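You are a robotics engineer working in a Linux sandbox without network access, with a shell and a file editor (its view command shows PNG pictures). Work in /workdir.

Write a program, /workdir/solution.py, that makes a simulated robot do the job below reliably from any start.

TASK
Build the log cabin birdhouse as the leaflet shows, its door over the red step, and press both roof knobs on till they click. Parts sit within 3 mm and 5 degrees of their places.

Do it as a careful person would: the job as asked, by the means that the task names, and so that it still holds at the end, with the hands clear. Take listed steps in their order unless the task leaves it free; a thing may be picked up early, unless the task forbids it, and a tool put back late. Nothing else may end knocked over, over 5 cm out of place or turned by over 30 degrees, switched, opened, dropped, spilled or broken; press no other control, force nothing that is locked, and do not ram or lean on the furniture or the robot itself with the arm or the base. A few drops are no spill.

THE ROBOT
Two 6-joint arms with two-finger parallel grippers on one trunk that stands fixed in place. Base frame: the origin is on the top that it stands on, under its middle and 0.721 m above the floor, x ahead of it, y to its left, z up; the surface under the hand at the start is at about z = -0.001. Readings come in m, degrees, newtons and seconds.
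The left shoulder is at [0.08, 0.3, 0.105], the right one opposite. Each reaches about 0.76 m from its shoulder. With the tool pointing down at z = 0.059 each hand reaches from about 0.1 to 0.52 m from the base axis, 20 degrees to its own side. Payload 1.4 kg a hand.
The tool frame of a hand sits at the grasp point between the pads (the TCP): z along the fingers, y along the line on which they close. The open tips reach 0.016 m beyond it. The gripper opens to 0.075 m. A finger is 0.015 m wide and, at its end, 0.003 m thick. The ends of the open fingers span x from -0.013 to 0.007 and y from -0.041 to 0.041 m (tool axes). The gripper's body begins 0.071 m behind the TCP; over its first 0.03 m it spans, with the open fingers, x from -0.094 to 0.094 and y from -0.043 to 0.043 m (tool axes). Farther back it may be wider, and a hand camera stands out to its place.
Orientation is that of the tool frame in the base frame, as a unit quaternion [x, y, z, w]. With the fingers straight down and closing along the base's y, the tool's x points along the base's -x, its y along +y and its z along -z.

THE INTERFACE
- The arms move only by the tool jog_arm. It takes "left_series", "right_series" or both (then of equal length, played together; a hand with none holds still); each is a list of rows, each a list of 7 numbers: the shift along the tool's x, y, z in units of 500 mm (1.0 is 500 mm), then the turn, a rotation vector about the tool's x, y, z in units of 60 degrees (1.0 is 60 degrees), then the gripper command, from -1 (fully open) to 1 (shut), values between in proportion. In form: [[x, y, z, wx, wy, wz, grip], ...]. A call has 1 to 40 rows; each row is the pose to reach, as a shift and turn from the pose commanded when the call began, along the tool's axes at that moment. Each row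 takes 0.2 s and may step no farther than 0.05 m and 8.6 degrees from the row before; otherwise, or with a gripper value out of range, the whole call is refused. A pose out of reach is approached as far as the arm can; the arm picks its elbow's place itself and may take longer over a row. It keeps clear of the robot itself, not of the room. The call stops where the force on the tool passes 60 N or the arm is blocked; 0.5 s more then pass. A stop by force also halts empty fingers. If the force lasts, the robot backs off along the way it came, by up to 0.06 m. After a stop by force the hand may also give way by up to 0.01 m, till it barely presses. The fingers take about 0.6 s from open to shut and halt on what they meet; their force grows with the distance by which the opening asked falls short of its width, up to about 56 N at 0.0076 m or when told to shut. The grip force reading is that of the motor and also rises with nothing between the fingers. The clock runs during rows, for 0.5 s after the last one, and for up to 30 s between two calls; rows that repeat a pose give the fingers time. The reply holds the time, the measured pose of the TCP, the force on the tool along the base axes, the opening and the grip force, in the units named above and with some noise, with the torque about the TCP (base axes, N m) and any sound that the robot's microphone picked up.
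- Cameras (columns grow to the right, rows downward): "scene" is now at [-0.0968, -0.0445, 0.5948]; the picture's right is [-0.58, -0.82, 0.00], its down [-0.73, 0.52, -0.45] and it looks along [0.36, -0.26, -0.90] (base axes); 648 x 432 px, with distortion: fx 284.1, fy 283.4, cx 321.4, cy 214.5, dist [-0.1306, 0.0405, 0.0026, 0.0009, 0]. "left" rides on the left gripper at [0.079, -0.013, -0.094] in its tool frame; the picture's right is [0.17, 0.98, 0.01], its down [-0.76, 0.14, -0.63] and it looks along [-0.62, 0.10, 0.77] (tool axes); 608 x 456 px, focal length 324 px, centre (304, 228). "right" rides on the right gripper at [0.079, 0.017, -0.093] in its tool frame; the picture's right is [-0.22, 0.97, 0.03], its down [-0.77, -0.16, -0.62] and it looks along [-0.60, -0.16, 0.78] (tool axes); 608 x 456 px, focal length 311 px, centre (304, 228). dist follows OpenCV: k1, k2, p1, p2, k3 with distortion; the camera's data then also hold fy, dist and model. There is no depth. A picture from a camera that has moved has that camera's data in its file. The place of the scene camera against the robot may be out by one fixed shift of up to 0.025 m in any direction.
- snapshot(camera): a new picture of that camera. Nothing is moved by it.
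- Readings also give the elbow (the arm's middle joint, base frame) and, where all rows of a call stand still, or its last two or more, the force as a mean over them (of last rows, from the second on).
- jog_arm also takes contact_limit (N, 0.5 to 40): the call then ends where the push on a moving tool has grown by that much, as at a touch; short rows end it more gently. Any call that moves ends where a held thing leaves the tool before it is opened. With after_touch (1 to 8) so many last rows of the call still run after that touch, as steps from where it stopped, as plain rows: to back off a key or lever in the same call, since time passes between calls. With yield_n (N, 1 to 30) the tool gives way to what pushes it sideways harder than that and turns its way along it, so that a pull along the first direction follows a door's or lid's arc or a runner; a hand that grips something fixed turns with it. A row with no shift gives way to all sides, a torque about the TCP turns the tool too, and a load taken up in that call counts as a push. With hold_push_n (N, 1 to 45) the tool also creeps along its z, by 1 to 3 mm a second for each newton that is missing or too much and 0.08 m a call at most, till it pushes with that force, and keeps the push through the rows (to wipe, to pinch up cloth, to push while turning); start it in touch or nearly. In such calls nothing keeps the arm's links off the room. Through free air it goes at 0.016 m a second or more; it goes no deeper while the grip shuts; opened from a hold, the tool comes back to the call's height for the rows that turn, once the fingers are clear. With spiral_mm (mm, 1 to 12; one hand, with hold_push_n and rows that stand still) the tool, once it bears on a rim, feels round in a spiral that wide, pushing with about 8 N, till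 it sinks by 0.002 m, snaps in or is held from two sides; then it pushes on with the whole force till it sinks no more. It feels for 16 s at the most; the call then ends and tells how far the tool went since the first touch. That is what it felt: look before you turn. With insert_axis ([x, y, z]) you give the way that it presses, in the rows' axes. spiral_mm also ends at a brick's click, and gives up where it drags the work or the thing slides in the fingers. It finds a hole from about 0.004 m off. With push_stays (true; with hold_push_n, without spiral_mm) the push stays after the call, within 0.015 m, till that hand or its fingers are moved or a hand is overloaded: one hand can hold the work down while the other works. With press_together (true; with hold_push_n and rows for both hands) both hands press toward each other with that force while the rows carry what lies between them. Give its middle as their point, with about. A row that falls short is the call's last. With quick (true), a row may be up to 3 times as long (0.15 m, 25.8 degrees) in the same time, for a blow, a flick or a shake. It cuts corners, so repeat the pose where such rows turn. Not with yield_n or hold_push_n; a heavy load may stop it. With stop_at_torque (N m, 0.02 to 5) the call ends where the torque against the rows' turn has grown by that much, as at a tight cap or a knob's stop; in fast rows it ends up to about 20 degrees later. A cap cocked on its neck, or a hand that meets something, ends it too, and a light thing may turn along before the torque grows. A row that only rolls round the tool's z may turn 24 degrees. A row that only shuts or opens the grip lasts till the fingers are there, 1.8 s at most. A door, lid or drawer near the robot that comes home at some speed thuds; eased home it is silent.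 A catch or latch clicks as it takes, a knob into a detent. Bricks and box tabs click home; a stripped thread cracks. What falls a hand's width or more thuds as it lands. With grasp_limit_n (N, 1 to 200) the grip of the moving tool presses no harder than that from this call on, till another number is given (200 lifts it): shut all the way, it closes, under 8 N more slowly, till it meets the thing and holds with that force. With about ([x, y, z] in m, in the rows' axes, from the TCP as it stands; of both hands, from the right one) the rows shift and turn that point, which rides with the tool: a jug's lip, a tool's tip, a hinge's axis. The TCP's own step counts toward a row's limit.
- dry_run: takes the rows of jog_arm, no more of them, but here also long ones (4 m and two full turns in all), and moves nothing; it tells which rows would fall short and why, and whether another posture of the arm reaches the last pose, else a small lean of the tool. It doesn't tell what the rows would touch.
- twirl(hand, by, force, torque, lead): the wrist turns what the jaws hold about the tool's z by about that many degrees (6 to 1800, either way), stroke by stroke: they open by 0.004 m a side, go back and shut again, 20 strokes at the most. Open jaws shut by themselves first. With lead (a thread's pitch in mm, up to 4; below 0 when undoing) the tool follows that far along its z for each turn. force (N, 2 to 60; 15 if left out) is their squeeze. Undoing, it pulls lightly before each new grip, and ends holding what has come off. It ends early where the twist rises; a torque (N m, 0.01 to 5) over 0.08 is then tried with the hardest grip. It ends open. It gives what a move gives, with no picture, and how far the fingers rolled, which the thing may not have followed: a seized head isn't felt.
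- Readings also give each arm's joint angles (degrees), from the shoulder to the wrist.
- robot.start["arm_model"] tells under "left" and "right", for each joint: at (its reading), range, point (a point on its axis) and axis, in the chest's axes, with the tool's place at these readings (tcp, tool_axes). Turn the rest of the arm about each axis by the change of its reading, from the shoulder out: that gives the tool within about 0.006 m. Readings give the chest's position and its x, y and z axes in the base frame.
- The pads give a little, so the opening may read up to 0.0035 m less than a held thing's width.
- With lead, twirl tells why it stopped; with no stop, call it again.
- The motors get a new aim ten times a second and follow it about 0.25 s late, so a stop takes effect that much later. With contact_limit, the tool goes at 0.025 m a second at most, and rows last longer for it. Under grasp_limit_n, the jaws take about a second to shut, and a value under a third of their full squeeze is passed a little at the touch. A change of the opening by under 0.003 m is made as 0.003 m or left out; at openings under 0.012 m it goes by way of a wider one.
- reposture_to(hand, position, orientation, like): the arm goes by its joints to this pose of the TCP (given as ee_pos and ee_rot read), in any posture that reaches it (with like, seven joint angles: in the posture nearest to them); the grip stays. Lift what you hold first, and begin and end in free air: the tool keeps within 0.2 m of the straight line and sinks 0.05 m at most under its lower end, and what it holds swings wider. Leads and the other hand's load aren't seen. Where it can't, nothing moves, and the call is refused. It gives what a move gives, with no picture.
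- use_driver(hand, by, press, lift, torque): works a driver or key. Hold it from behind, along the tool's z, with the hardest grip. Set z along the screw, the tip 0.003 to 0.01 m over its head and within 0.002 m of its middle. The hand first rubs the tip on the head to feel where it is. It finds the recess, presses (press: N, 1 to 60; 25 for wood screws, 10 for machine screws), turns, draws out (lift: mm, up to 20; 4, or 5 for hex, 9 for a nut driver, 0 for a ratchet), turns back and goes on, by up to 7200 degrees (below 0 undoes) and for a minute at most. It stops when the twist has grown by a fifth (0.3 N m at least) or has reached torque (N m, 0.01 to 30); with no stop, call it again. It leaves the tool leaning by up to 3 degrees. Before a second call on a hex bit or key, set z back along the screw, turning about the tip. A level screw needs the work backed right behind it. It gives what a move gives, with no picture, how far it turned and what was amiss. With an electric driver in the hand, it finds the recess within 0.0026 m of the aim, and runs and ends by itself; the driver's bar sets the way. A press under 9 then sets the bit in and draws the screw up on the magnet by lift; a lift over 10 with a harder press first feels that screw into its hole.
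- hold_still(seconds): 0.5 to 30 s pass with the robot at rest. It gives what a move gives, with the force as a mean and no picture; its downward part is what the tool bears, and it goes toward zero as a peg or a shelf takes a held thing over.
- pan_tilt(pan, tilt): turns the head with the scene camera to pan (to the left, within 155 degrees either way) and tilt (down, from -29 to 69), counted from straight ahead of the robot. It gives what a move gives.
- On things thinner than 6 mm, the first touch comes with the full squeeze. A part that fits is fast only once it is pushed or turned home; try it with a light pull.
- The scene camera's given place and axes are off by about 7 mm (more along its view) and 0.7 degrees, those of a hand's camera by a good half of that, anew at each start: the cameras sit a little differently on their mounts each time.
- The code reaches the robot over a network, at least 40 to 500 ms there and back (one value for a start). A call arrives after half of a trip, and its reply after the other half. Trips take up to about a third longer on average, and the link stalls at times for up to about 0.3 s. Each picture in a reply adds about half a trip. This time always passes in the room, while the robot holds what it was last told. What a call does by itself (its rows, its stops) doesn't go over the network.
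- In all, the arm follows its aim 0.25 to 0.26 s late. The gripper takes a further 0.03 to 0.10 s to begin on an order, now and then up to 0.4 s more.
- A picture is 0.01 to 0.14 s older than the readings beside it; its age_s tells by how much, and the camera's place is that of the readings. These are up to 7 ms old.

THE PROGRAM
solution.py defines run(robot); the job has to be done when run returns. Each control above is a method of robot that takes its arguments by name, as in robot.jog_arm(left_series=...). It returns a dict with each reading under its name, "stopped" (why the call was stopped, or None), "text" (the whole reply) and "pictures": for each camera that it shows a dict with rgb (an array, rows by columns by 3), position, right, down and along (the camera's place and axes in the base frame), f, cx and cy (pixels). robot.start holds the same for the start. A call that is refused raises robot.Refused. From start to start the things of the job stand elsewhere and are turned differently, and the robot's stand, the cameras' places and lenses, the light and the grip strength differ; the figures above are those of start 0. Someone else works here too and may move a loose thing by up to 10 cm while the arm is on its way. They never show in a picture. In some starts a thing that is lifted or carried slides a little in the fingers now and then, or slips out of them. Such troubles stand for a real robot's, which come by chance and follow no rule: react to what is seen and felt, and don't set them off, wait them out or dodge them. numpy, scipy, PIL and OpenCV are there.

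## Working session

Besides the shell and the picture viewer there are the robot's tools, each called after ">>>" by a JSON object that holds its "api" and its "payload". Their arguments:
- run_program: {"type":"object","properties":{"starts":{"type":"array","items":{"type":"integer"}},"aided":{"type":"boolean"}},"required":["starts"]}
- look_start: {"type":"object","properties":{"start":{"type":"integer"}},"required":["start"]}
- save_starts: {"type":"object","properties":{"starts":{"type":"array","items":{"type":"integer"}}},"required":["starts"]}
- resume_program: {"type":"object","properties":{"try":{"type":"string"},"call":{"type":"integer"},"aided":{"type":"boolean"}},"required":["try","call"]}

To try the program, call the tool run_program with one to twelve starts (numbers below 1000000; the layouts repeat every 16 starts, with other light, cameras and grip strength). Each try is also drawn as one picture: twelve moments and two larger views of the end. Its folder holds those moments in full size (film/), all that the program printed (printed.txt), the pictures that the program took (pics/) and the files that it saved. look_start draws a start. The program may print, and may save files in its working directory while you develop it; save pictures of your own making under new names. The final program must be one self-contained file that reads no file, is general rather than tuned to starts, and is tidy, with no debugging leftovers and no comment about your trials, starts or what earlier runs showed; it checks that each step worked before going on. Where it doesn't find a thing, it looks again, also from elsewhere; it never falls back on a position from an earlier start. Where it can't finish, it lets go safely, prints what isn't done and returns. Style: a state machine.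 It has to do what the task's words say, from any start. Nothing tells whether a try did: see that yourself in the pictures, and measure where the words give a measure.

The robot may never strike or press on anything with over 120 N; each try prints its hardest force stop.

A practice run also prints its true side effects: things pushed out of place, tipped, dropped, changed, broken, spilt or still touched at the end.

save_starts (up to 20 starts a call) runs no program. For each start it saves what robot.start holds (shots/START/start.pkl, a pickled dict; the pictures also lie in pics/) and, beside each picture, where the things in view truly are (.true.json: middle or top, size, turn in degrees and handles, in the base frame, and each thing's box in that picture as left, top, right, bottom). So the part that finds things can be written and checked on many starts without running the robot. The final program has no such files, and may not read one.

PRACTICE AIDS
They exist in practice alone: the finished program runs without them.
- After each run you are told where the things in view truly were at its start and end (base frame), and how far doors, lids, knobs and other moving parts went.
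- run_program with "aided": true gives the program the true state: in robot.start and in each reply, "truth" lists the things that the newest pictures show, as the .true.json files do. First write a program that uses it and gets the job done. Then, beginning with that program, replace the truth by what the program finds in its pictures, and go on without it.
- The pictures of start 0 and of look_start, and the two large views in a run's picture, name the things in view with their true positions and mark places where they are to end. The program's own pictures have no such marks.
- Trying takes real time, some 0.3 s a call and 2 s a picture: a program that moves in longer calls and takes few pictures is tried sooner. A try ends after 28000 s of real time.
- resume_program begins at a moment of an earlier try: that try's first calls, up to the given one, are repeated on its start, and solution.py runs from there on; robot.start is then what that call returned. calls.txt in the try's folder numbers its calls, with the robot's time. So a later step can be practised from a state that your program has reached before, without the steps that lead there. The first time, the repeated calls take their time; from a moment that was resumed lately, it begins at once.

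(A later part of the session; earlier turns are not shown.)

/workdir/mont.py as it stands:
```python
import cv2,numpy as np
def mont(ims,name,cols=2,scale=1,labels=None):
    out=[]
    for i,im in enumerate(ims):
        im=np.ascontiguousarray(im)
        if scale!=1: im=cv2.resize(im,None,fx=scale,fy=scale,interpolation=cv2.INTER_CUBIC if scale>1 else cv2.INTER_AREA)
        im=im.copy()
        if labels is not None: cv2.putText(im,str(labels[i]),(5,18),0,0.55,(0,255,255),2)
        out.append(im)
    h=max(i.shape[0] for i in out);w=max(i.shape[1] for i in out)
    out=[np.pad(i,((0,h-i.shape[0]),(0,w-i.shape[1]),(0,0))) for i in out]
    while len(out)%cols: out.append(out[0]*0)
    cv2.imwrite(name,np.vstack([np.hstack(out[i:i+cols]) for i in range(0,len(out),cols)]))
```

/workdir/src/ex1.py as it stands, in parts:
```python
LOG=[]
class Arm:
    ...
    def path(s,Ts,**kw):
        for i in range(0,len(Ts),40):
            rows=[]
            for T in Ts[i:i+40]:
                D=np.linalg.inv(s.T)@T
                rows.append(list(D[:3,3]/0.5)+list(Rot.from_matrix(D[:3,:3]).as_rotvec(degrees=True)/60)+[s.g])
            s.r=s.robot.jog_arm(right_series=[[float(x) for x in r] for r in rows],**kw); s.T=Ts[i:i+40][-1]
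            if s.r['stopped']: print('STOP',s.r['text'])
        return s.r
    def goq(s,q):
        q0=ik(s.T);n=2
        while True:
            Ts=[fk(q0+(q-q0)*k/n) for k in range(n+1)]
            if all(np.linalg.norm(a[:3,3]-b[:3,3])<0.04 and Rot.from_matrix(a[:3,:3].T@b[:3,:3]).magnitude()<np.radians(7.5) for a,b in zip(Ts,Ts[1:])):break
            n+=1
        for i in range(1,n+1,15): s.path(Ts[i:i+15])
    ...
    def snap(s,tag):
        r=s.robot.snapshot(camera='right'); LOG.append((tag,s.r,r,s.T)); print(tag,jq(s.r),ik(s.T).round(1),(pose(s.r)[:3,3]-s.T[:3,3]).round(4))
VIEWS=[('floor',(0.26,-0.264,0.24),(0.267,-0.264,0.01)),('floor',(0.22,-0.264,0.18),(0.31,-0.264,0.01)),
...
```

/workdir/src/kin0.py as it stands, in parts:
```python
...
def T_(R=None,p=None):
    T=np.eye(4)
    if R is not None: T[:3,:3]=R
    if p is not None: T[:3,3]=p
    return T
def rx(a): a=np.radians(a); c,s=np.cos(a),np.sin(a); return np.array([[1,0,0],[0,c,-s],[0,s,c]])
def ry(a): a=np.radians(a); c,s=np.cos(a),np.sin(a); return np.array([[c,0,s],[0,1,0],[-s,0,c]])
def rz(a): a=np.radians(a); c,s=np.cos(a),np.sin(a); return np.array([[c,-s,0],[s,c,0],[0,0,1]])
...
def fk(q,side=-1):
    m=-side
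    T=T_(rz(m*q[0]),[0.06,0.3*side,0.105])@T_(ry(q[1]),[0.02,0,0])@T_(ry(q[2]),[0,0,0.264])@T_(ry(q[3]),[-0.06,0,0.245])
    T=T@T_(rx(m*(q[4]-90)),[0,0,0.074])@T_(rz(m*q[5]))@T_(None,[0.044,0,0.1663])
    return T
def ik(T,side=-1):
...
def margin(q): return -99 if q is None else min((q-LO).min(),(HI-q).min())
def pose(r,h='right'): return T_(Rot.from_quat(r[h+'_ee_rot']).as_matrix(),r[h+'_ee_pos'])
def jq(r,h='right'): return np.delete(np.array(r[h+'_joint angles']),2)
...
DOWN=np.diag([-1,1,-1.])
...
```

View /workdir/v/a.png

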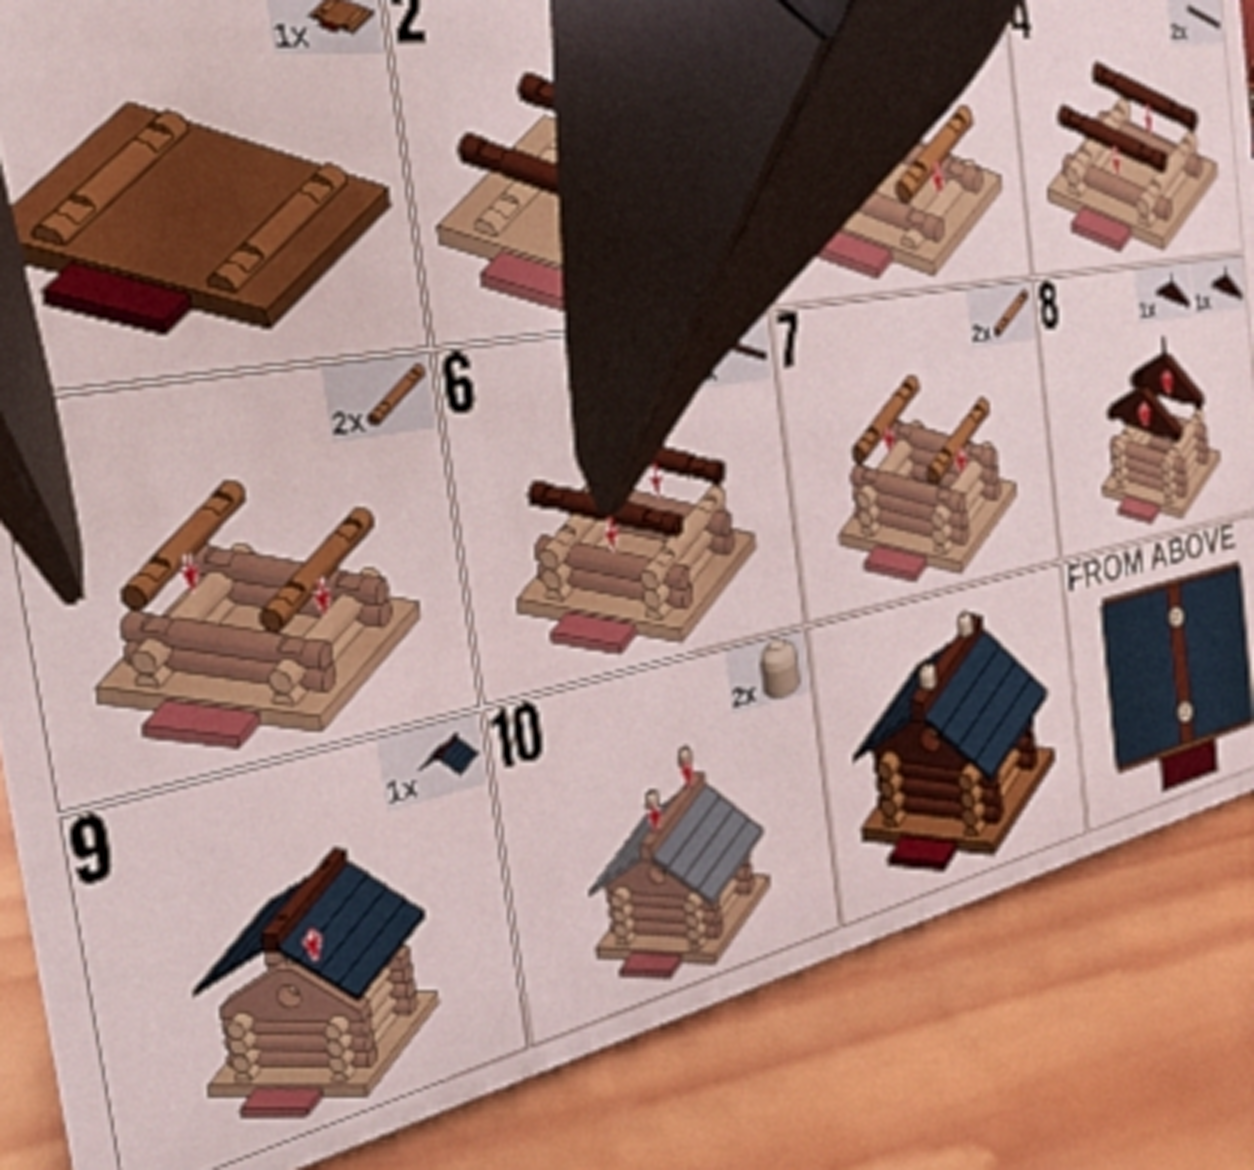

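View /workdir/runs/004_start0/film.png

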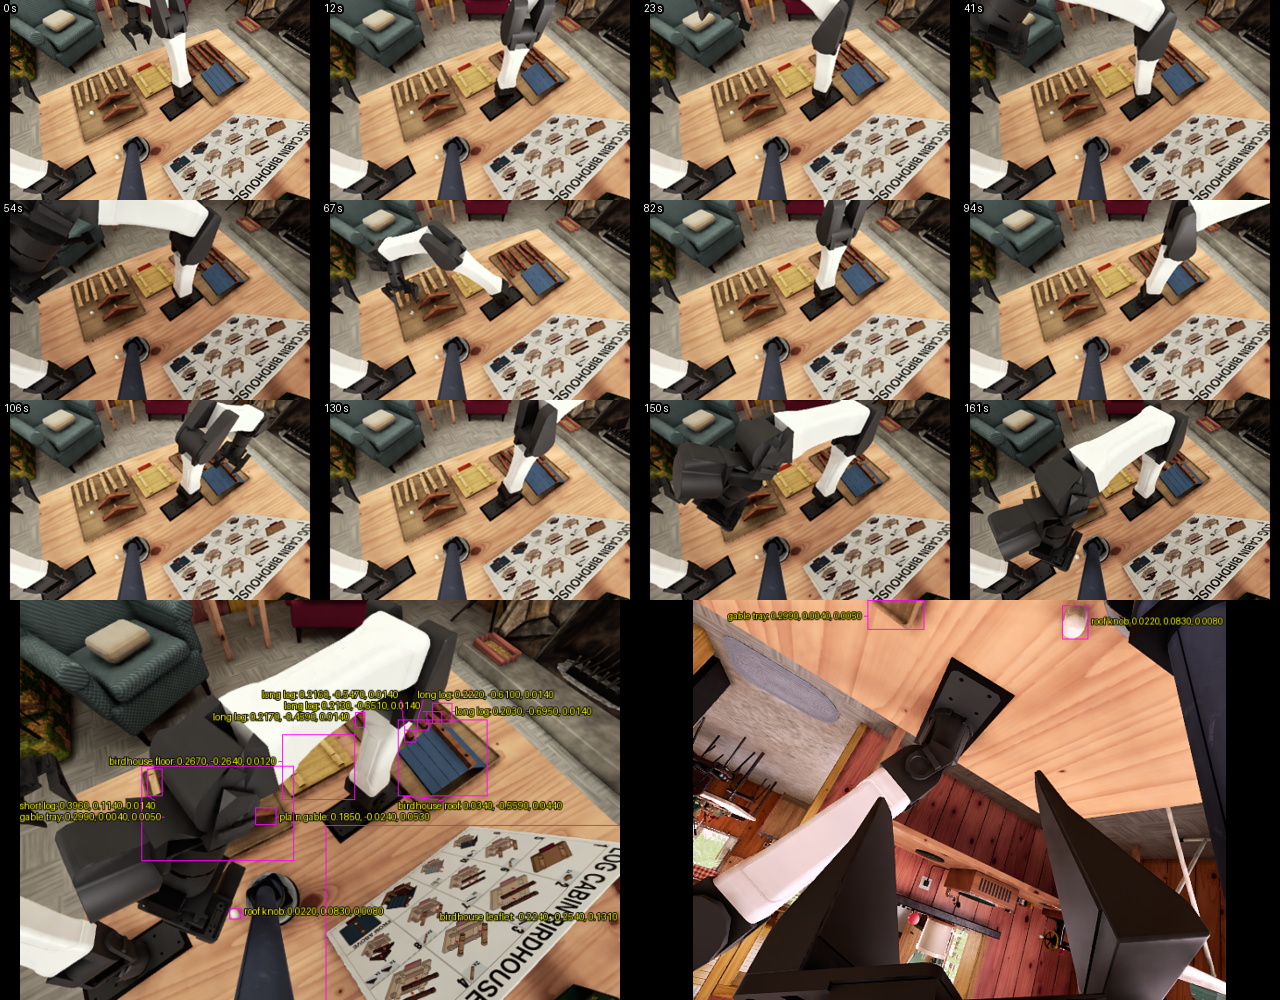

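```bash
cd /workdir; python3 - <<'EOF'
import pickle
from mont import *
L=pickle.load(open('runs/004_start0/log.pkl','rb'))
I=[l[2]['pictures']['right']['rgb'][:,:,::-1] for l in L]
mont([I[11][40:190,408:608],I[3][85:235,300:500],I[8][80:230,280:480],I[4][160:310,200:400]],'v/a.png',scale=3)
EOF
```

```text
(no output)
```

View /workdir/v/a.png

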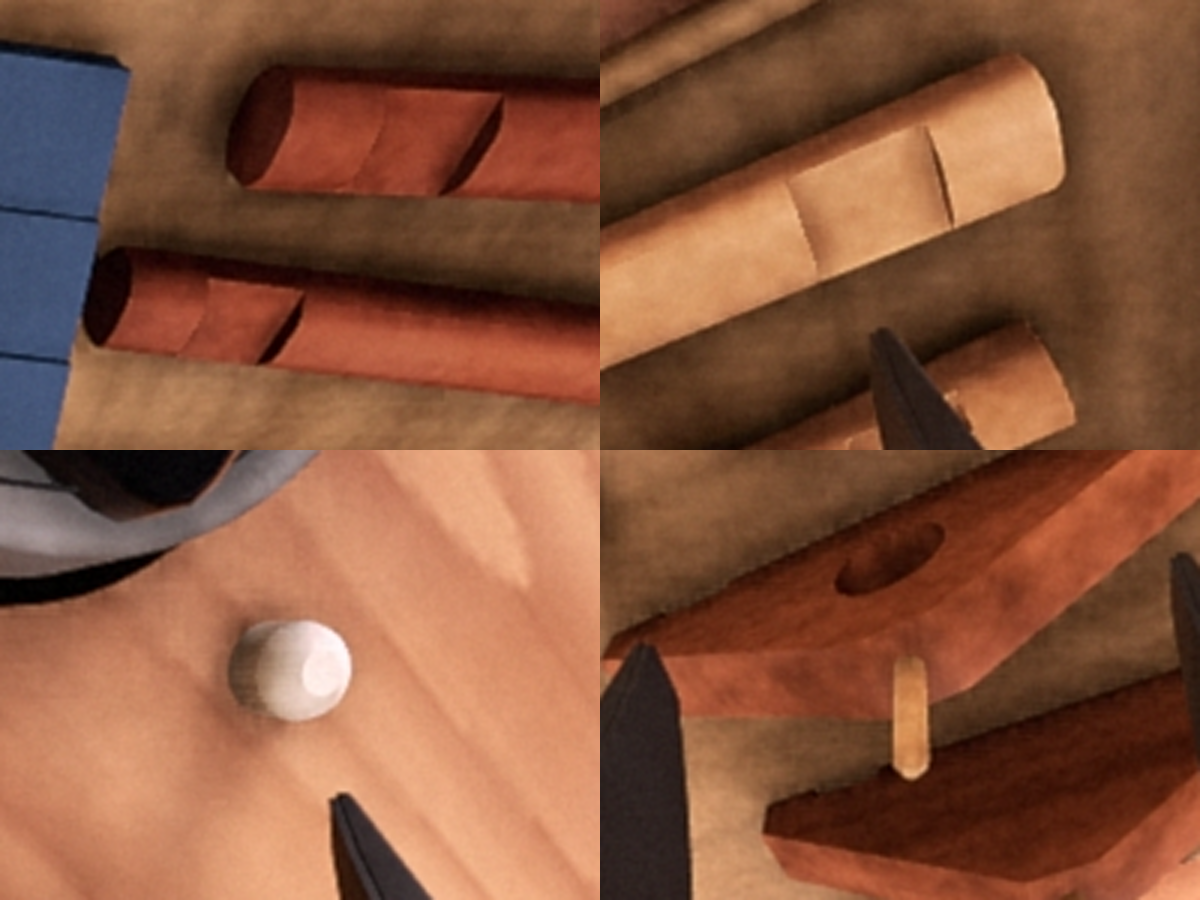

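>>> {"api": "save_starts", "payload": {"starts": [16,17,18,19,20,21,22,23,24,25,26,27,28,29,30,31,32,48,1000,54321]}}

```text
shots/16: start.pkl, pics/000_scene.true.json, pics/000_right.true.json, pics/000_left.true.json
shots/17: start.pkl, pics/000_scene.true.json, pics/000_right.true.json, pics/000_left.true.json
shots/18: start.pkl, pics/000_scene.true.json, pics/000_right.true.json, pics/000_left.true.json
shots/19: start.pkl, pics/000_scene.true.json, pics/000_right.true.json, pics/000_left.true.json
shots/20: start.pkl, pics/000_scene.true.json, pics/000_right.true.json, pics/000_left.true.json
shots/21: start.pkl, pics/000_scene.true.json, pics/000_right.true.json, pics/000_left.true.json
shots/22: start.pkl, pics/000_scene.true.json, pics/000_right.true.json, pics/000_left.true.json
shots/23: start.pkl, pics/000_scene.true.json, pics/000_right.true.json, pics/000_left.true.json
shots/24: start.pkl, pics/000_scene.true.json, pics/000_right.true.json, pics/000_left.true.json
shots/25: start.pkl, pics/000_scene.true.json, pics/000_right.true.json, pics/000_left.true.json
shots/26: start.pkl, pics/000_scene.true.json, pics/000_right.true.json, pics/000_left.true.json
shots/27: start.pkl, pics/000_scene.true.json, pics/000_right.true.json, pics/000_left.true.json
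shots/28: start.pkl, pics/000_scene.true.json, pics/000_right.true.json, pics/000_left.true.json
shots/29: start.pkl, pics/000_scene.true.json, pics/000_right.true.json, pics/000_left.true.json
shots/30: start.pkl, pics/000_scene.true.json, pics/000_right.true.json, pics/000_left.true.json
shots/31: start.pkl, pics/000_scene.true.json, pics/000_right.true.json, pics/000_left.true.json
shots/32: start.pkl, pics/000_scene.true.json, pics/000_right.true.json, pics/000_left.true.json
shots/48: start.pkl, pics/000_scene.true.json, pics/000_right.true.json, pics/000_left.true.json
shots/1000: start.pkl, pics/000_scene.true.json, pics/000_right.true.json, pics/000_left.true.json
shots/54321: start.pkl, pics/000_scene.true.json, pics/000_right.true.json, pics/000_left.true.json
```

```bash
cd /workdir; python3 - <<'EOF'
import pickle,json
from mont import *
for i in [0,16,32,48,1,17,54321,8,24,1000]:
    t=json.load(open(f'shots/{i}/pics/000_scene.true.json'))['things']
    print(i,[(x['name'][:6],x['centre'],x['yaw']) for x in t if 'log' not in x['name']],[(x['centre'][:2],x['yaw']) for x in t if x['name']=='short log'][:2])
import glob
for f in sorted(glob.glob('shots/*/pics/*.true.json')):
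    for x in json.load(open(f))['things']:
        if 'knob' in x['name'] or x['tilt']!=0: print(f,x)
ims=[pickle.load(open(f'shots/{i}/start.pkl','rb'))['pictures']['scene']['rgb'][:,:,::-1] for i in [16,32,48,24,1000,54321]]
mont(ims,'v/a.png',cols=2,labels=[16,32,48,24,1000,54321])
EOF
```

```text
0 [('birdho', [0.267, -0.264, 0.012], 87.0), ('door g', [0.261, -0.028, 0.053], -98.0), ('plain ', [0.185, -0.024, 0.053], -102.0), ('birdho', [0.036, -0.574, 0.044], -99.0)] [([0.364, -0.127], -9.0), ([0.377, -0.072], -2.0)]
16 [('birdho', [0.267, -0.264, 0.012], 87.0), ('door g', [0.261, -0.028, 0.053], -98.0), ('plain ', [0.185, -0.024, 0.053], -102.0), ('birdho', [0.036, -0.574, 0.044], -99.0)] [([0.364, -0.127], -9.0), ([0.377, -0.072], -2.0)]
32 [('birdho', [0.267, -0.264, 0.012], 87.0), ('door g', [0.261, -0.028, 0.053], -98.0), ('plain ', [0.185, -0.024, 0.053], -102.0), ('birdho', [0.036, -0.574, 0.044], -99.0)] [([0.364, -0.127], -9.0), ([0.377, -0.072], -2.0)]
48 [('birdho', [0.267, -0.264, 0.012], 87.0), ('door g', [0.261, -0.028, 0.053], -98.0), ('plain ', [0.185, -0.024, 0.053], -102.0), ('birdho', [0.036, -0.574, 0.044], -99.0)] [([0.364, -0.127], -9.0), ([0.377, -0.072], -2.0)]
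1 [('birdho', [0.19, -0.484, 0.004], 130.0), ('door g', [0.262, -0.192, 0.045], -148.0), ('plain ', [0.215, -0.157, 0.045], -134.0), ('birdho', [-0.2, -0.599, 0.036], 157.0)] [([0.327, -0.346], -35.0), ([0.361, -0.309], -47.0)]
17 [('birdho', [0.19, -0.484, 0.004], 130.0), ('door g', [0.262, -0.192, 0.045], -148.0), ('plain ', [0.215, -0.157, 0.045], -134.0), ('birdho', [-0.2, -0.599, 0.036], 157.0)] [([0.327, -0.346], -35.0), ([0.361, -0.309], -47.0)]
54321 [('birdho', [0.19, -0.484, 0.004], 130.0), ('door g', [0.262, -0.192, 0.045], -148.0), ('plain ', [0.215, -0.157, 0.045], -134.0), ('birdho', [-0.2, -0.599, 0.036], 157.0)] [([0.327, -0.346], -35.0), ([0.361, -0.309], -47.0)]
8 [('birdho', [0.259, -0.23, 0.007], 97.0), ('door g', [0.123, -0.003, 0.048], -82.0), ('plain ', [0.2, -0.004, 0.048], -79.0), ('birdho', [0.099, -0.592, 0.036], 158.0)] [([0.332, -0.032], 0.0), ([0.3, 0.004], 180.0)]
24 [('birdho', [0.259, -0.23, 0.007], 97.0), ('door g', [0.123, -0.003, 0.048], -82.0), ('plain ', [0.2, -0.004, 0.048], -79.0), ('birdho', [0.117, -0.612, 0.036], 151.0)] [([0.332, -0.032], 0.0), ([0.3, 0.004], 180.0)]
1000 [('birdho', [0.259, -0.23, 0.007], 97.0), ('door g', [0.123, -0.003, 0.048], -82.0), ('plain ', [0.2, -0.004, 0.048], -79.0), ('birdho', [0.119, -0.614, 0.036], 151.0)] [([0.332, -0.032], 0.0), ([0.3, 0.004], 180.0)]
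shots/1/pics/000_left.true.json {'name': 'birdhouse roof', 'centre': [-0.2, -0.599, 0.036], 'size': [0.196, 0.148, 0.079], 'yaw': 157.0, 'tilt': 3, 'foot_top_z': [-0.009, 0.081]}
shots/1/pics/000_right.true.json {'name': 'birdhouse roof', 'centre': [-0.2, -0.599, 0.036], 'size': [0.196, 0.148, 0.079], 'yaw': 157.0, 'tilt': 3, 'foot_top_z': [-0.009, 0.081]}
shots/1/pics/000_scene.true.json {'name': 'birdhouse roof', 'centre': [-0.2, -0.599, 0.036], 'size': [0.196, 0.148, 0.079], 'yaw': 157.0, 'tilt': 3, 'foot_top_z': [-0.009, 0.081], 'box': [421, 166, 518, 250]}
shots/10/pics/000_left.true.json {'name': 'birdhouse roof', 'centre': [0.075, -0.571, 0.041], 'size': [0.196, 0.148, 0.079], 'yaw': 28.0, 'tilt': 2, 'foot_top_z': [-0.002, 0.083]}
shots/10/pics/000_right.true.json {'name': 'birdhouse roof', 'centre': [0.075, -0.571, 0.041], 'size': [0.196, 0.148, 0.079], 'yaw': 28.0, 'tilt': 2, 'foot_top_z': [-0.002, 0.083]}
shots/10/pics/000_scene.true.json {'name': 'birdhouse roof', 'centre': [0.075, -0.571, 0.041], 'size': [0.196, 0.148, 0.079], 'yaw': 28.0, 'tilt': 2, 'foot_top_z': [-0.002, 0.083], 'box': [427, 116, 532, 212]}
shots/1000/pics/000_left.true.json {'name': 'birdhouse roof', 'centre': [0.119, -0.614, 0.036], 'size': [0.196, 0.148, 0.079], 'yaw': 151.0, 'tilt': 2, 'foot_top_z': [-0.006, 0.079]}
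shots/1000/pics/000_right.true.json {'name': 'birdhouse roof', 'centre': [0.119, -0.614, 0.036], 'size': [0.196, 0.148, 0.079], 'yaw': 151.0, 'tilt': 2, 'foot_top_z': [-0.006, 0.079], 'box': [0, 0, 131, 93]}
shots/1000/pics/000_scene.true.json {'name': 'birdhouse roof', 'centre': [0.119, -0.614, 0.036], 'size': [0.196, 0.148, 0.079], 'yaw': 151.0, 'tilt': 2, 'foot_top_z': [-0.006, 0.079], 'box': [518, 131, 605, 215]}
shots/11/pics/000_left.true.json {'name': 'birdhouse roof', 'centre': [0.187, -0.612, 0.041], 'size': [0.196, 0.148, 0.079], 'yaw': 176.0, 'tilt': 2, 'foot_top_z': [-0.002, 0.083]}
shots/11/pics/000_right.true.json {'name': 'birdhouse roof', 'centre': [0.187, -0.612, 0.041], 'size': [0.196, 0.148, 0.079], 'yaw': 176.0, 'tilt': 2, 'foot_top_z': [-0.002, 0.083], 'box': [0, 0, 240, 153]}
shots/11/pics/000_scene.true.json {'name': 'birdhouse roof', 'centre': [0.187, -0.612, 0.041], 'size': [0.196, 0.148, 0.079], 'yaw': 176.0, 'tilt': 2, 'foot_top_z': [-0.002, 0.083], 'box': [466, 159, 587, 247]}
shots/12/pics/000_left.true.json {'name': 'birdhouse roof', 'centre': [0.121, -0.52, 0.04], 'size': [0.196, 0.148, 0.079], 'yaw': 34.0, 'tilt': 2, 'foot_top_z': [-0.003, 0.082]}
shots/12/pics/000_right.true.json {'name': 'birdhouse roof', 'centre': [0.121, -0.52, 0.04], 'size': [0.196, 0.148, 0.079], 'yaw': 34.0, 'tilt': 2, 'foot_top_z': [-0.003, 0.082]}
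shots/12/pics/000_scene.true.json {'name': 'birdhouse roof', 'centre': [0.121, -0.52, 0.04], 'size': [0.196, 0.148, 0.079], 'yaw': 34.0, 'tilt': 2, 'foot_top_z': [-0.003, 0.082], 'box': [409, 142, 496, 231]}
shots/13/pics/000_left.true.json {'name': 'birdhouse roof', 'centre': [0.054, -0.628, 0.039], 'size': [0.196, 0.148, 0.079], 'yaw': -25.0, 'tilt': 2, 'foot_top_z': [-0.004, 0.081]}
shots/13/pics/000_right.true.json {'name': 'birdhouse roof', 'centre': [0.054, -0.628, 0.039], 'size': [0.196, 0.148, 0.079], 'yaw': -25.0, 'tilt': 2, 'foot_top_z': [-0.004, 0.081]}
shots/13/pics/000_scene.true.json {'name': 'birdhouse roof', 'centre': [0.054, -0.628, 0.039], 'size': [0.196, 0.148, 0.079], 'yaw': -25.0, 'tilt': 2, 'foot_top_z': [-0.004, 0.081], 'box': [461, 184, 564, 269]}
shots/15/pics/000_left.true.json {'name': 'birdhouse roof', 'centre': [0.0, -0.535, 0.034], 'size': [0.196, 0.148, 0.079], 'yaw': 150.0, 'tilt': 2, 'foot_top_z': [-0.009, 0.076]}
shots/15/pics/000_right.true.json {'name': 'birdhouse roof', 'centre': [0.0, -0.535, 0.034], 'size': [0.196, 0.148, 0.079], 'yaw': 150.0, 'tilt': 2, 'foot_top_z': [-0.009, 0.076]}
shots/15/pics/000_scene.true.json {'name': 'birdhouse roof', 'centre': [0.0, -0.535, 0.034], 'size': [0.196, 0.148, 0.079], 'yaw': 150.0, 'tilt': 2, 'foot_top_z': [-0.009, 0.076], 'box': [404, 184, 494, 267]}
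shots/17/pics/000_left.true.json {'name': 'birdhouse roof', 'centre': [-0.2, -0.599, 0.036], 'size': [0.196, 0.148, 0.079], 'yaw': 157.0, 'tilt': 3, 'foot_top_z': [-0.009, 0.081]}
shots/17/pics/000_right.true.json {'name': 'birdhouse roof', 'centre': [-0.2, -0.599, 0.036], 'size': [0.196, 0.148, 0.079], 'yaw': 157.0, 'tilt': 3, 'foot_top_z': [-0.009, 0.081]}
shots/17/pics/000_scene.true.json {'name': 'birdhouse roof', 'centre': [-0.2, -0.599, 0.036], 'size': [0.196, 0.148, 0.079], 'yaw': 157.0, 'tilt': 3, 'foot_top_z': [-0.009, 0.081], 'box': [421, 234, 528, 330]}
shots/18/pics/000_left.true.json {'name': 'birdhouse roof', 'centre': [0.058, -0.623, 0.039], 'size': [0.196, 0.148, 0.079], 'yaw': 172.0, 'tilt': 2, 'foot_top_z': [-0.003, 0.082]}
shots/18/pics/000_right.true.json {'name': 'birdhouse roof', 'centre': [0.058, -0.623, 0.039], 'size': [0.196, 0.148, 0.079], 'yaw': 172.0, 'tilt': 2, 'foot_top_z': [-0.003, 0.082]}
shots/18/pics/000_scene.true.json {'name': 'birdhouse roof', 'centre': [0.058, -0.623, 0.039], 'size': [0.196, 0.148, 0.079], 'yaw': 172.0, 'tilt': 2, 'foot_top_z': [-0.003, 0.082], 'box': [471, 143, 584, 239]}
shots/19/pics/000_left.true.json {'name': 'birdhouse roof', 'centre': [0.173, -0.678, 0.042], 'size': [0.196, 0.148, 0.079], 'yaw': 81.0, 'tilt': 2, 'foot_top_z': [-0.001, 0.084]}
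shots/19/pics/000_left.true.json {'name': 'roof knob', 'centre': [0.295, 0.116, 0.015], 'size': [0.018, 0.018, 0.02], 'yaw': -5.0, 'tilt': 0, 'foot_top_z': [0.005, 0.025]}
shots/19/pics/000_left.true.json {'name': 'roof knob', 'centre': [0.276, -0.092, 0.015], 'size': [0.018, 0.018, 0.02], 'yaw': -159.0, 'tilt': 0, 'foot_top_z': [0.005, 0.025]}
shots/19/pics/000_right.true.json {'name': 'birdhouse roof', 'centre': [0.173, -0.678, 0.042], 'size': [0.196, 0.148, 0.079], 'yaw': 81.0, 'tilt': 2, 'foot_top_z': [-0.001, 0.084]}
shots/19/pics/000_right.true.json {'name': 'roof knob', 'centre': [0.295, 0.116, 0.015], 'size': [0.018, 0.018, 0.02], 'yaw': -5.0, 'tilt': 0, 'foot_top_z': [0.005, 0.025]}
shots/19/pics/000_right.true.json {'name': 'roof knob', 'centre': [0.276, -0.092, 0.015], 'size': [0.018, 0.018, 0.02], 'yaw': -159.0, 'tilt': 0, 'foot_top_z': [0.005, 0.025]}
shots/19/pics/000_scene.true.json {'name': 'birdhouse roof', 'centre': [0.173, -0.678, 0.042], 'size': [0.196, 0.148, 0.079], 'yaw': 81.0, 'tilt': 2, 'foot_top_z': [-0.001, 0.084], 'box': [483, 166, 602, 255]}
shots/19/pics/000_scene.true.json {'name': 'roof knob', 'centre': [0.295, 0.116, 0.015], 'size': [0.018, 0.018, 0.02], 'yaw': -5.0, 'tilt': 0, 'foot_top_z': [0.005, 0.025], 'box': [136, 309, 149, 322]}
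shots/19/pics/000_scene.true.json {'name': 'roof knob', 'centre': [0.276, -0.092, 0.015], 'size': [0.018, 0.018, 0.02], 'yaw': -159.0, 'tilt': 0, 'foot_top_z': [0.005, 0.025], 'box': [256, 273, 266, 281]}
shots/2/pics/000_left.true.json {'name': 'birdhouse roof', 'centre': [0.058, -0.623, 0.039], 'size': [0.196, 0.148, 0.079], 'yaw': 172.0, 'tilt': 2, 'foot_top_z': [-0.003, 0.082]}
shots/2/pics/000_right.true.json {'name': 'birdhouse roof', 'centre': [0.058, -0.623, 0.039], 'size': [0.196, 0.148, 0.079], 'yaw': 172.0, 'tilt': 2, 'foot_top_z': [-0.003, 0.082]}
shots/2/pics/000_scene.true.json {'name': 'birdhouse roof', 'centre': [0.058, -0.623, 0.039], 'size': [0.196, 0.148, 0.079], 'yaw': 172.0, 'tilt': 2, 'foot_top_z': [-0.003, 0.082], 'box': [513, 155, 635, 265]}
shots/20/pics/000_left.true.json {'name': 'birdhouse roof', 'centre': [-0.115, -0.617, 0.038], 'size': [0.196, 0.148, 0.079], 'yaw': -19.0, 'tilt': 2, 'foot_top_z': [-0.004, 0.081]}
shots/20/pics/000_right.true.json {'name': 'birdhouse roof', 'centre': [-0.115, -0.617, 0.038], 'size': [0.196, 0.148, 0.079], 'yaw': -19.0, 'tilt': 2, 'foot_top_z': [-0.004, 0.081]}
shots/20/pics/000_scene.true.json {'name': 'birdhouse roof', 'centre': [-0.115, -0.617, 0.038], 'size': [0.196, 0.148, 0.079], 'yaw': -19.0, 'tilt': 2, 'foot_top_z': [-0.004, 0.081], 'box': [477, 128, 603, 241]}
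shots/21/pics/000_left.true.json {'name': 'birdhouse roof', 'centre': [0.256, -0.612, 0.039], 'size': [0.196, 0.148, 0.079], 'yaw': 99.0, 'tilt': 2, 'foot_top_z': [-0.004, 0.081]}
shots/21/pics/000_right.true.json {'name': 'birdhouse roof', 'centre': [0.256, -0.612, 0.039], 'size': [0.196, 0.148, 0.079], 'yaw': 99.0, 'tilt': 2, 'foot_top_z': [-0.004, 0.081]}
shots/21/pics/000_scene.true.json {'name': 'birdhouse roof', 'centre': [0.256, -0.612, 0.039], 'size': [0.196, 0.148, 0.079], 'yaw': 99.0, 'tilt': 2, 'foot_top_z': [-0.004, 0.081], 'box': [462, 69, 551, 159]}
shots/22/pics/000_left.true.json {'name': 'birdhouse roof', 'centre': [0.151, -0.547, 0.04], 'size': [0.196, 0.148, 0.079], 'yaw': 12.0, 'tilt': 2, 'foot_top_z': [-0.002, 0.083]}
shots/22/pics/000_right.true.json {'name': 'birdhouse roof', 'centre': [0.151, -0.547, 0.04], 'size': [0.196, 0.148, 0.079], 'yaw': 12.0, 'tilt': 2, 'foot_top_z': [-0.002, 0.083], 'box': [0, 0, 297, 190]}
shots/22/pics/000_scene.true.json {'name': 'birdhouse roof', 'centre': [0.151, -0.547, 0.04], 'size': [0.196, 0.148, 0.079], 'yaw': 12.0, 'tilt': 2, 'foot_top_z': [-0.002, 0.083], 'box': [446, 102, 564, 202]}
shots/23/pics/000_left.true.json {'name': 'birdhouse roof', 'centre': [0.064, -0.56, 0.036], 'size': [0.196, 0.148, 0.079], 'yaw': 159.0, 'tilt': 2, 'foot_top_z': [-0.006, 0.079]}
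shots/23/pics/000_right.true.json {'name': 'birdhouse roof', 'centre': [0.064, -0.56, 0.036], 'size': [0.196, 0.148, 0.079], 'yaw': 159.0, 'tilt': 2, 'foot_top_z': [-0.006, 0.079]}
shots/23/pics/000_scene.true.json {'name': 'birdhouse roof', 'centre': [0.064, -0.56, 0.036], 'size': [0.196, 0.148, 0.079], 'yaw': 159.0, 'tilt': 2, 'foot_top_z': [-0.006, 0.079], 'box': [418, 130, 515, 216]}
shots/24/pics/000_left.true.json {'name': 'birdhouse roof', 'centre': [0.117, -0.612, 0.036], 'size': [0.196, 0.148, 0.079], 'yaw': 151.0, 'tilt': 2, 'foot_top_z': [-0.006, 0.079]}
shots/24/pics/000_right.true.json {'name': 'birdhouse roof', 'centre': [0.117, -0.612, 0.036], 'size': [0.196, 0.148, 0.079], 'yaw': 151.0, 'tilt': 2, 'foot_top_z': [-0.006, 0.079], 'box': [0, 0, 108, 101]}
shots/24/pics/000_scene.true.json {'name': 'birdhouse roof', 'centre': [0.117, -0.612, 0.036], 'size': [0.196, 0.148, 0.079], 'yaw': 151.0, 'tilt': 2, 'foot_top_z': [-0.006, 0.079], 'box': [469, 100, 548, 172]}
shots/25/pics/000_left.true.json {'name': 'birdhouse roof', 'centre': [0.072, -0.59, 0.04], 'size': [0.196, 0.148, 0.079], 'yaw': -19.0, 'tilt': 2, 'foot_top_z': [-0.002, 0.083]}
shots/25/pics/000_right.true.json {'name': 'birdhouse roof', 'centre': [0.072, -0.59, 0.04], 'size': [0.196, 0.148, 0.079], 'yaw': -19.0, 'tilt': 2, 'foot_top_z': [-0.002, 0.083]}
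shots/25/pics/000_scene.true.json {'name': 'birdhouse roof', 'centre': [0.072, -0.59, 0.04], 'size': [0.196, 0.148, 0.079], 'yaw': -19.0, 'tilt': 2, 'foot_top_z': [-0.002, 0.083], 'box': [423, 103, 527, 193]}
shots/26/pics/000_left.true.json {'name': 'birdhouse roof', 'centre': [0.075, -0.571, 0.041], 'size': [0.196, 0.148, 0.079], 'yaw': 28.0, 'tilt': 2, 'foot_top_z': [-0.002, 0.083]}
shots/26/pics/000_right.true.json {'name': 'birdhouse roof', 'centre': [0.075, -0.571, 0.041], 'size': [0.196, 0.148, 0.079], 'yaw': 28.0, 'tilt': 2, 'foot_top_z': [-0.002, 0.083]}
shots/26/pics/000_scene.true.json {'name': 'birdhouse roof', 'centre': [0.075, -0.571, 0.041], 'size': [0.196, 0.148, 0.079], 'yaw': 28.0, 'tilt': 2, 'foot_top_z': [-0.002, 0.083], 'box': [441, 105, 554, 209]}
shots/27/pics/000_left.true.json {'name': 'birdhouse roof', 'centre': [0.179, -0.592, 0.041], 'size': [0.196, 0.148, 0.079], 'yaw': -15.0, 'tilt': 2, 'foot_top_z': [-0.002, 0.083]}
shots/27/pics/000_right.true.json {'name': 'birdhouse roof', 'centre': [0.179, -0.592, 0.041], 'size': [0.196, 0.148, 0.079], 'yaw': -15.0, 'tilt': 2, 'foot_top_z': [-0.002, 0.083], 'box': [0, 0, 220, 175]}
shots/27/pics/000_scene.true.json {'name': 'birdhouse roof', 'centre': [0.179, -0.592, 0.041], 'size': [0.196, 0.148, 0.079], 'yaw': -15.0, 'tilt': 2, 'foot_top_z': [-0.002, 0.083], 'box': [440, 183, 530, 249]}
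shots/28/pics/000_left.true.json {'name': 'birdhouse roof', 'centre': [0.12, -0.498, 0.04], 'size': [0.196, 0.148, 0.079], 'yaw': -150.0, 'tilt': 2, 'foot_top_z': [-0.003, 0.082]}
shots/28/pics/000_right.true.json {'name': 'birdhouse roof', 'centre': [0.12, -0.498, 0.04], 'size': [0.196, 0.148, 0.079], 'yaw': -150.0, 'tilt': 2, 'foot_top_z': [-0.003, 0.082]}
shots/28/pics/000_scene.true.json {'name': 'birdhouse roof', 'centre': [0.12, -0.498, 0.04], 'size': [0.196, 0.148, 0.079], 'yaw': -150.0, 'tilt': 2, 'foot_top_z': [-0.003, 0.082], 'box': [384, 103, 463, 187]}
shots/29/pics/000_left.true.json {'name': 'birdhouse roof', 'centre': [0.053, -0.628, 0.039], 'size': [0.196, 0.148, 0.079], 'yaw': -25.0, 'tilt': 2, 'foot_top_z': [-0.004, 0.081]}
shots/29/pics/000_right.true.json {'name': 'birdhouse roof', 'centre': [0.053, -0.628, 0.039], 'size': [0.196, 0.148, 0.079], 'yaw': -25.0, 'tilt': 2, 'foot_top_z': [-0.004, 0.081]}
shots/29/pics/000_scene.true.json {'name': 'birdhouse roof', 'centre': [0.053, -0.628, 0.039], 'size': [0.196, 0.148, 0.079], 'yaw': -25.0, 'tilt': 2, 'foot_top_z': [-0.004, 0.081], 'box': [508, 168, 610, 253]}
shots/3/pics/000_left.true.json {'name': 'birdhouse roof', 'centre': [0.173, -0.678, 0.042], 'size': [0.196, 0.148, 0.079], 'yaw': 81.0, 'tilt': 2, 'foot_top_z': [-0.001, 0.084]}
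shots/3/pics/000_right.true.json {'name': 'birdhouse roof', 'centre': [0.173, -0.678, 0.042], 'size': [0.196, 0.148, 0.079], 'yaw': 81.0, 'tilt': 2, 'foot_top_z': [-0.001, 0.084]}
shots/3/pics/000_scene.true.json {'name': 'birdhouse roof', 'centre': [0.173, -0.678, 0.042], 'size': [0.196, 0.148, 0.079], 'yaw': 81.0, 'tilt': 2, 'foot_top_z': [-0.001, 0.084], 'box': [429, 130, 533, 212]}
shots/31/pics/000_left.true.json {'name': 'birdhouse roof', 'centre': [0.001, -0.536, 0.034], 'size': [0.196, 0.148, 0.079], 'yaw': 150.0, 'tilt': 2, 'foot_top_z': [-0.009, 0.076]}
shots/31/pics/000_right.true.json {'name': 'birdhouse roof', 'centre': [0.001, -0.536, 0.034], 'size': [0.196, 0.148, 0.079], 'yaw': 150.0, 'tilt': 2, 'foot_top_z': [-0.009, 0.076]}
shots/31/pics/000_scene.true.json {'name': 'birdhouse roof', 'centre': [0.001, -0.536, 0.034], 'size': [0.196, 0.148, 0.079], 'yaw': 150.0, 'tilt': 2, 'foot_top_z': [-0.009, 0.076], 'box': [384, 110, 478, 194]}
shots/4/pics/000_left.true.json {'name': 'birdhouse roof', 'centre': [-0.115, -0.617, 0.038], 'size': [0.196, 0.148, 0.079], 'yaw': -19.0, 'tilt': 2, 'foot_top_z': [-0.004, 0.081]}
shots/4/pics/000_right.true.json {'name': 'birdhouse roof', 'centre': [-0.115, -0.617, 0.038], 'size': [0.196, 0.148, 0.079], 'yaw': -19.0, 'tilt': 2, 'foot_top_z': [-0.004, 0.081]}
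shots/4/pics/000_scene.true.json {'name': 'birdhouse roof', 'centre': [-0.115, -0.617, 0.038], 'size': [0.196, 0.148, 0.079], 'yaw': -19.0, 'tilt': 2, 'foot_top_z': [-0.004, 0.081], 'box': [452, 127, 550, 213]}
shots/5/pics/000_left.true.json {'name': 'birdhouse roof', 'centre': [0.256, -0.611, 0.039], 'size': [0.196, 0.148, 0.079], 'yaw': 99.0, 'tilt': 2, 'foot_top_z': [-0.004, 0.081]}
shots/5/pics/000_right.true.json {'name': 'birdhouse roof', 'centre': [0.256, -0.611, 0.039], 'size': [0.196, 0.148, 0.079], 'yaw': 99.0, 'tilt': 2, 'foot_top_z': [-0.004, 0.081]}
shots/5/pics/000_scene.true.json {'name': 'birdhouse roof', 'centre': [0.256, -0.611, 0.039], 'size': [0.196, 0.148, 0.079], 'yaw': 99.0, 'tilt': 2, 'foot_top_z': [-0.004, 0.081], 'box': [469, 103, 565, 195]}
shots/54321/pics/000_left.true.json {'name': 'birdhouse roof', 'centre': [-0.2, -0.599, 0.036], 'size': [0.196, 0.148, 0.079], 'yaw': 157.0, 'tilt': 3, 'foot_top_z': [-0.009, 0.081]}
shots/54321/pics/000_right.true.json {'name': 'birdhouse roof', 'centre': [-0.2, -0.599, 0.036], 'size': [0.196, 0.148, 0.079], 'yaw': 157.0, 'tilt': 3, 'foot_top_z': [-0.009, 0.081]}
shots/54321/pics/000_scene.true.json {'name': 'birdhouse roof', 'centre': [-0.2, -0.599, 0.036], 'size': [0.196, 0.148, 0.079], 'yaw': 157.0, 'tilt': 3, 'foot_top_z': [-0.009, 0.081], 'box': [484, 174, 609, 288]}
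shots/6/pics/000_left.true.json {'name': 'birdhouse roof', 'centre': [0.151, -0.547, 0.04], 'size': [0.196, 0.148, 0.079], 'yaw': 12.0, 'tilt': 2, 'foot_top_z': [-0.002, 0.083]}
shots/6/pics/000_right.true.json {'name': 'birdhouse roof', 'centre': [0.151, -0.547, 0.04], 'size': [0.196, 0.148, 0.079], 'yaw': 12.0, 'tilt': 2, 'foot_top_z': [-0.002, 0.083], 'box': [0, 0, 261, 162]}
shots/6/pics/000_scene.true.json {'name': 'birdhouse roof', 'centre': [0.151, -0.547, 0.04], 'size': [0.196, 0.148, 0.079], 'yaw': 12.0, 'tilt': 2, 'foot_top_z': [-0.002, 0.083], 'box': [409, 97, 521, 191]}
shots/7/pics/000_left.true.json {'name': 'birdhouse roof', 'centre': [0.064, -0.559, 0.036], 'size': [0.196, 0.148, 0.079], 'yaw': 159.0, 'tilt': 2, 'foot_top_z': [-0.006, 0.079]}
shots/7/pics/000_right.true.json {'name': 'birdhouse roof', 'centre': [0.064, -0.559, 0.036], 'size': [0.196, 0.148, 0.079], 'yaw': 159.0, 'tilt': 2, 'foot_top_z': [-0.006, 0.079]}
shots/7/pics/000_scene.true.json {'name': 'birdhouse roof', 'centre': [0.064, -0.559, 0.036], 'size': [0.196, 0.148, 0.079], 'yaw': 159.0, 'tilt': 2, 'foot_top_z': [-0.006, 0.079], 'box': [449, 111, 549, 200]}
shots/8/pics/000_left.true.json {'name': 'birdhouse roof', 'centre': [0.099, -0.592, 0.036], 'size': [0.196, 0.148, 0.079], 'yaw': 158.0, 'tilt': 2, 'foot_top_z': [-0.006, 0.079]}
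shots/8/pics/000_right.true.json {'name': 'birdhouse roof', 'centre': [0.099, -0.592, 0.036], 'size': [0.196, 0.148, 0.079], 'yaw': 158.0, 'tilt': 2, 'foot_top_z': [-0.006, 0.079], 'box': [0, 0, 163, 96]}
shots/8/pics/000_scene.true.json {'name': 'birdhouse roof', 'centre': [0.099, -0.592, 0.036], 'size': [0.196, 0.148, 0.079], 'yaw': 158.0, 'tilt': 2, 'foot_top_z': [-0.006, 0.079], 'box': [467, 123, 541, 191]}
shots/9/pics/000_left.true.json {'name': 'birdhouse roof', 'centre': [0.072, -0.59, 0.04], 'size': [0.196, 0.148, 0.079], 'yaw': -19.0, 'tilt': 2, 'foot_top_z': [-0.002, 0.083]}
shots/9/pics/000_right.true.json {'name': 'birdhouse roof', 'centre': [0.072, -0.59, 0.04], 'size': [0.196, 0.148, 0.079], 'yaw': -19.0, 'tilt': 2, 'foot_top_z': [-0.002, 0.083]}
shots/9/pics/000_scene.true.json {'name': 'birdhouse roof', 'centre': [0.072, -0.59, 0.04], 'size': [0.196, 0.148, 0.079], 'yaw': -19.0, 'tilt': 2, 'foot_top_z': [-0.002, 0.083], 'box': [426, 93, 530, 183]}
```

View /workdir/v/a.png

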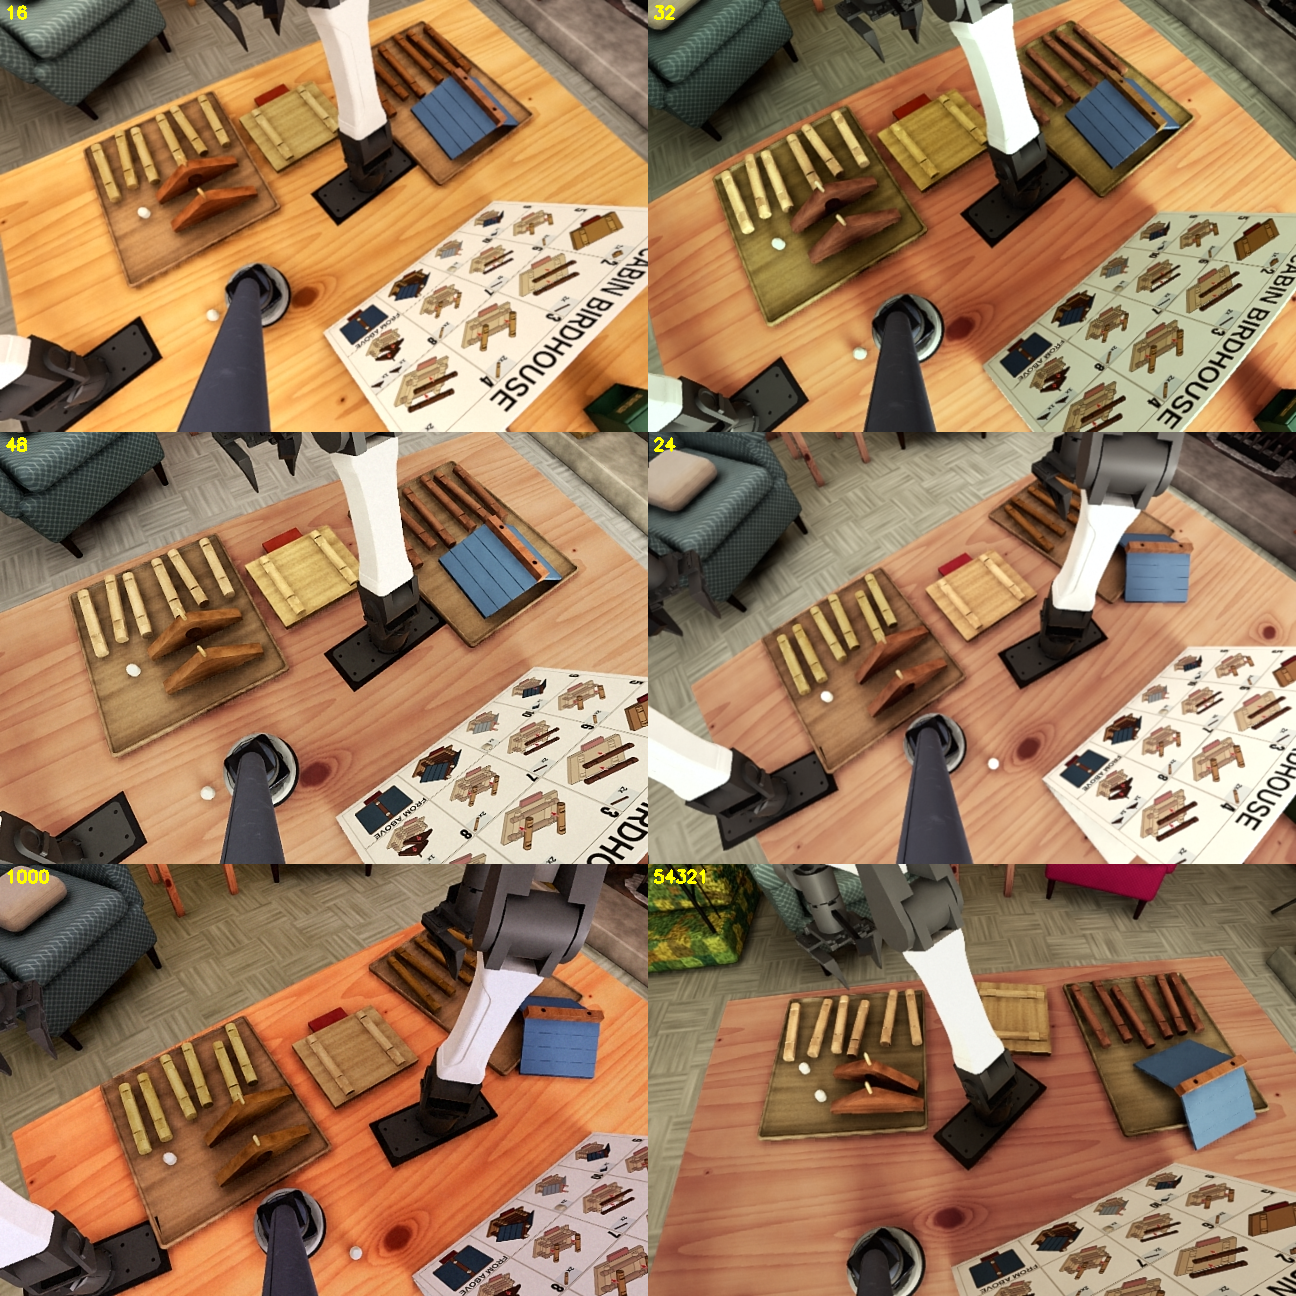

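```bash
cd /workdir
cat > src/ex2.py <<'EOF'
def run(robot):
    a=Arm(robot)
    f=[t for t in robot.start['truth'] if 'floor' in t['name']][0]
    c=np.array(f['centre']); rng=np.random.default_rng(1)
    LOG.append(('start',robot.start,robot.start,a.T))
    n=0
    while n<30:
        R=rz(rng.uniform(-130,130))@DOWN@ry(rng.uniform(-35,10))@rx(rng.uniform(-20,20))
        Rc=R@a.C[:3,:3]; d=rng.uniform(0.19,0.3)
        look=Rc@np.array([0,-0.2,1]);look/=np.linalg.norm(look)
        eye=c+np.r_[rng.uniform(-0.02,0.02,2),0]-look*d
        T=T_(Rc,eye)@np.linalg.inv(a.C);q=ik(T)
        if margin(q)<3 or T[2,3]<0.075 or q[2]>125 or abs(q[4]-90)>35: continue
        q0=ik(a.T)
        if min(fk(q0+(q-q0)*k/10)[2,3] for k in range(11))<0.07: continue
        if T[2,3]<0.13 and np.linalg.norm(T[:2,3]-c[:2])>0.08: continue
        a.goq(q); a.snap('view'); n+=1
    T=T_(rz(10)@DOWN@ry(-15),c+[0.03,0,0.09]);q=ik(T);a.goq(q);a.snap('base')
    for j in range(6):
        for d in [0.3,0.6,1.0,1.5,2.5,2.0,1.5,1.0,0.5,0,-1,0]:
            qq=q.copy();qq[j]+=d
            a.path([fk(qq)]*2)
            if d in(2.5,1.0,-1): a.snap('step%d'%j)
            else: LOG.append(('step%d'%j,a.r,None,a.T))
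    for g in [-0.5,0,0.3,0.5,1,-1]:
        a.g=g;a.path([a.T]*4);a.snap('grip%g'%g)
    pickle.dump(LOG,open('log.pkl','wb'))
EOF
python3 - <<'EOF'
s=open('/workdir/src/ex1.py').read()
s=s[:s.index('VIEWS=')].replace("; print(tag,jq(s.r),ik(s.T).round(1),(pose(s.r)[:3,3]-s.T[:3,3]).round(4))","").replace("if s.r['stopped']: print('STOP',s.r['text'])","if s.r['stopped']: print('STOP',s.r['stopped']); s.T=pose(s.r)")
open('/workdir/src/arm0.py','w').write(s)
EOF
cat src/kin0.py src/arm0.py src/ex2.py > solution.py
```

```text
(no output)
```

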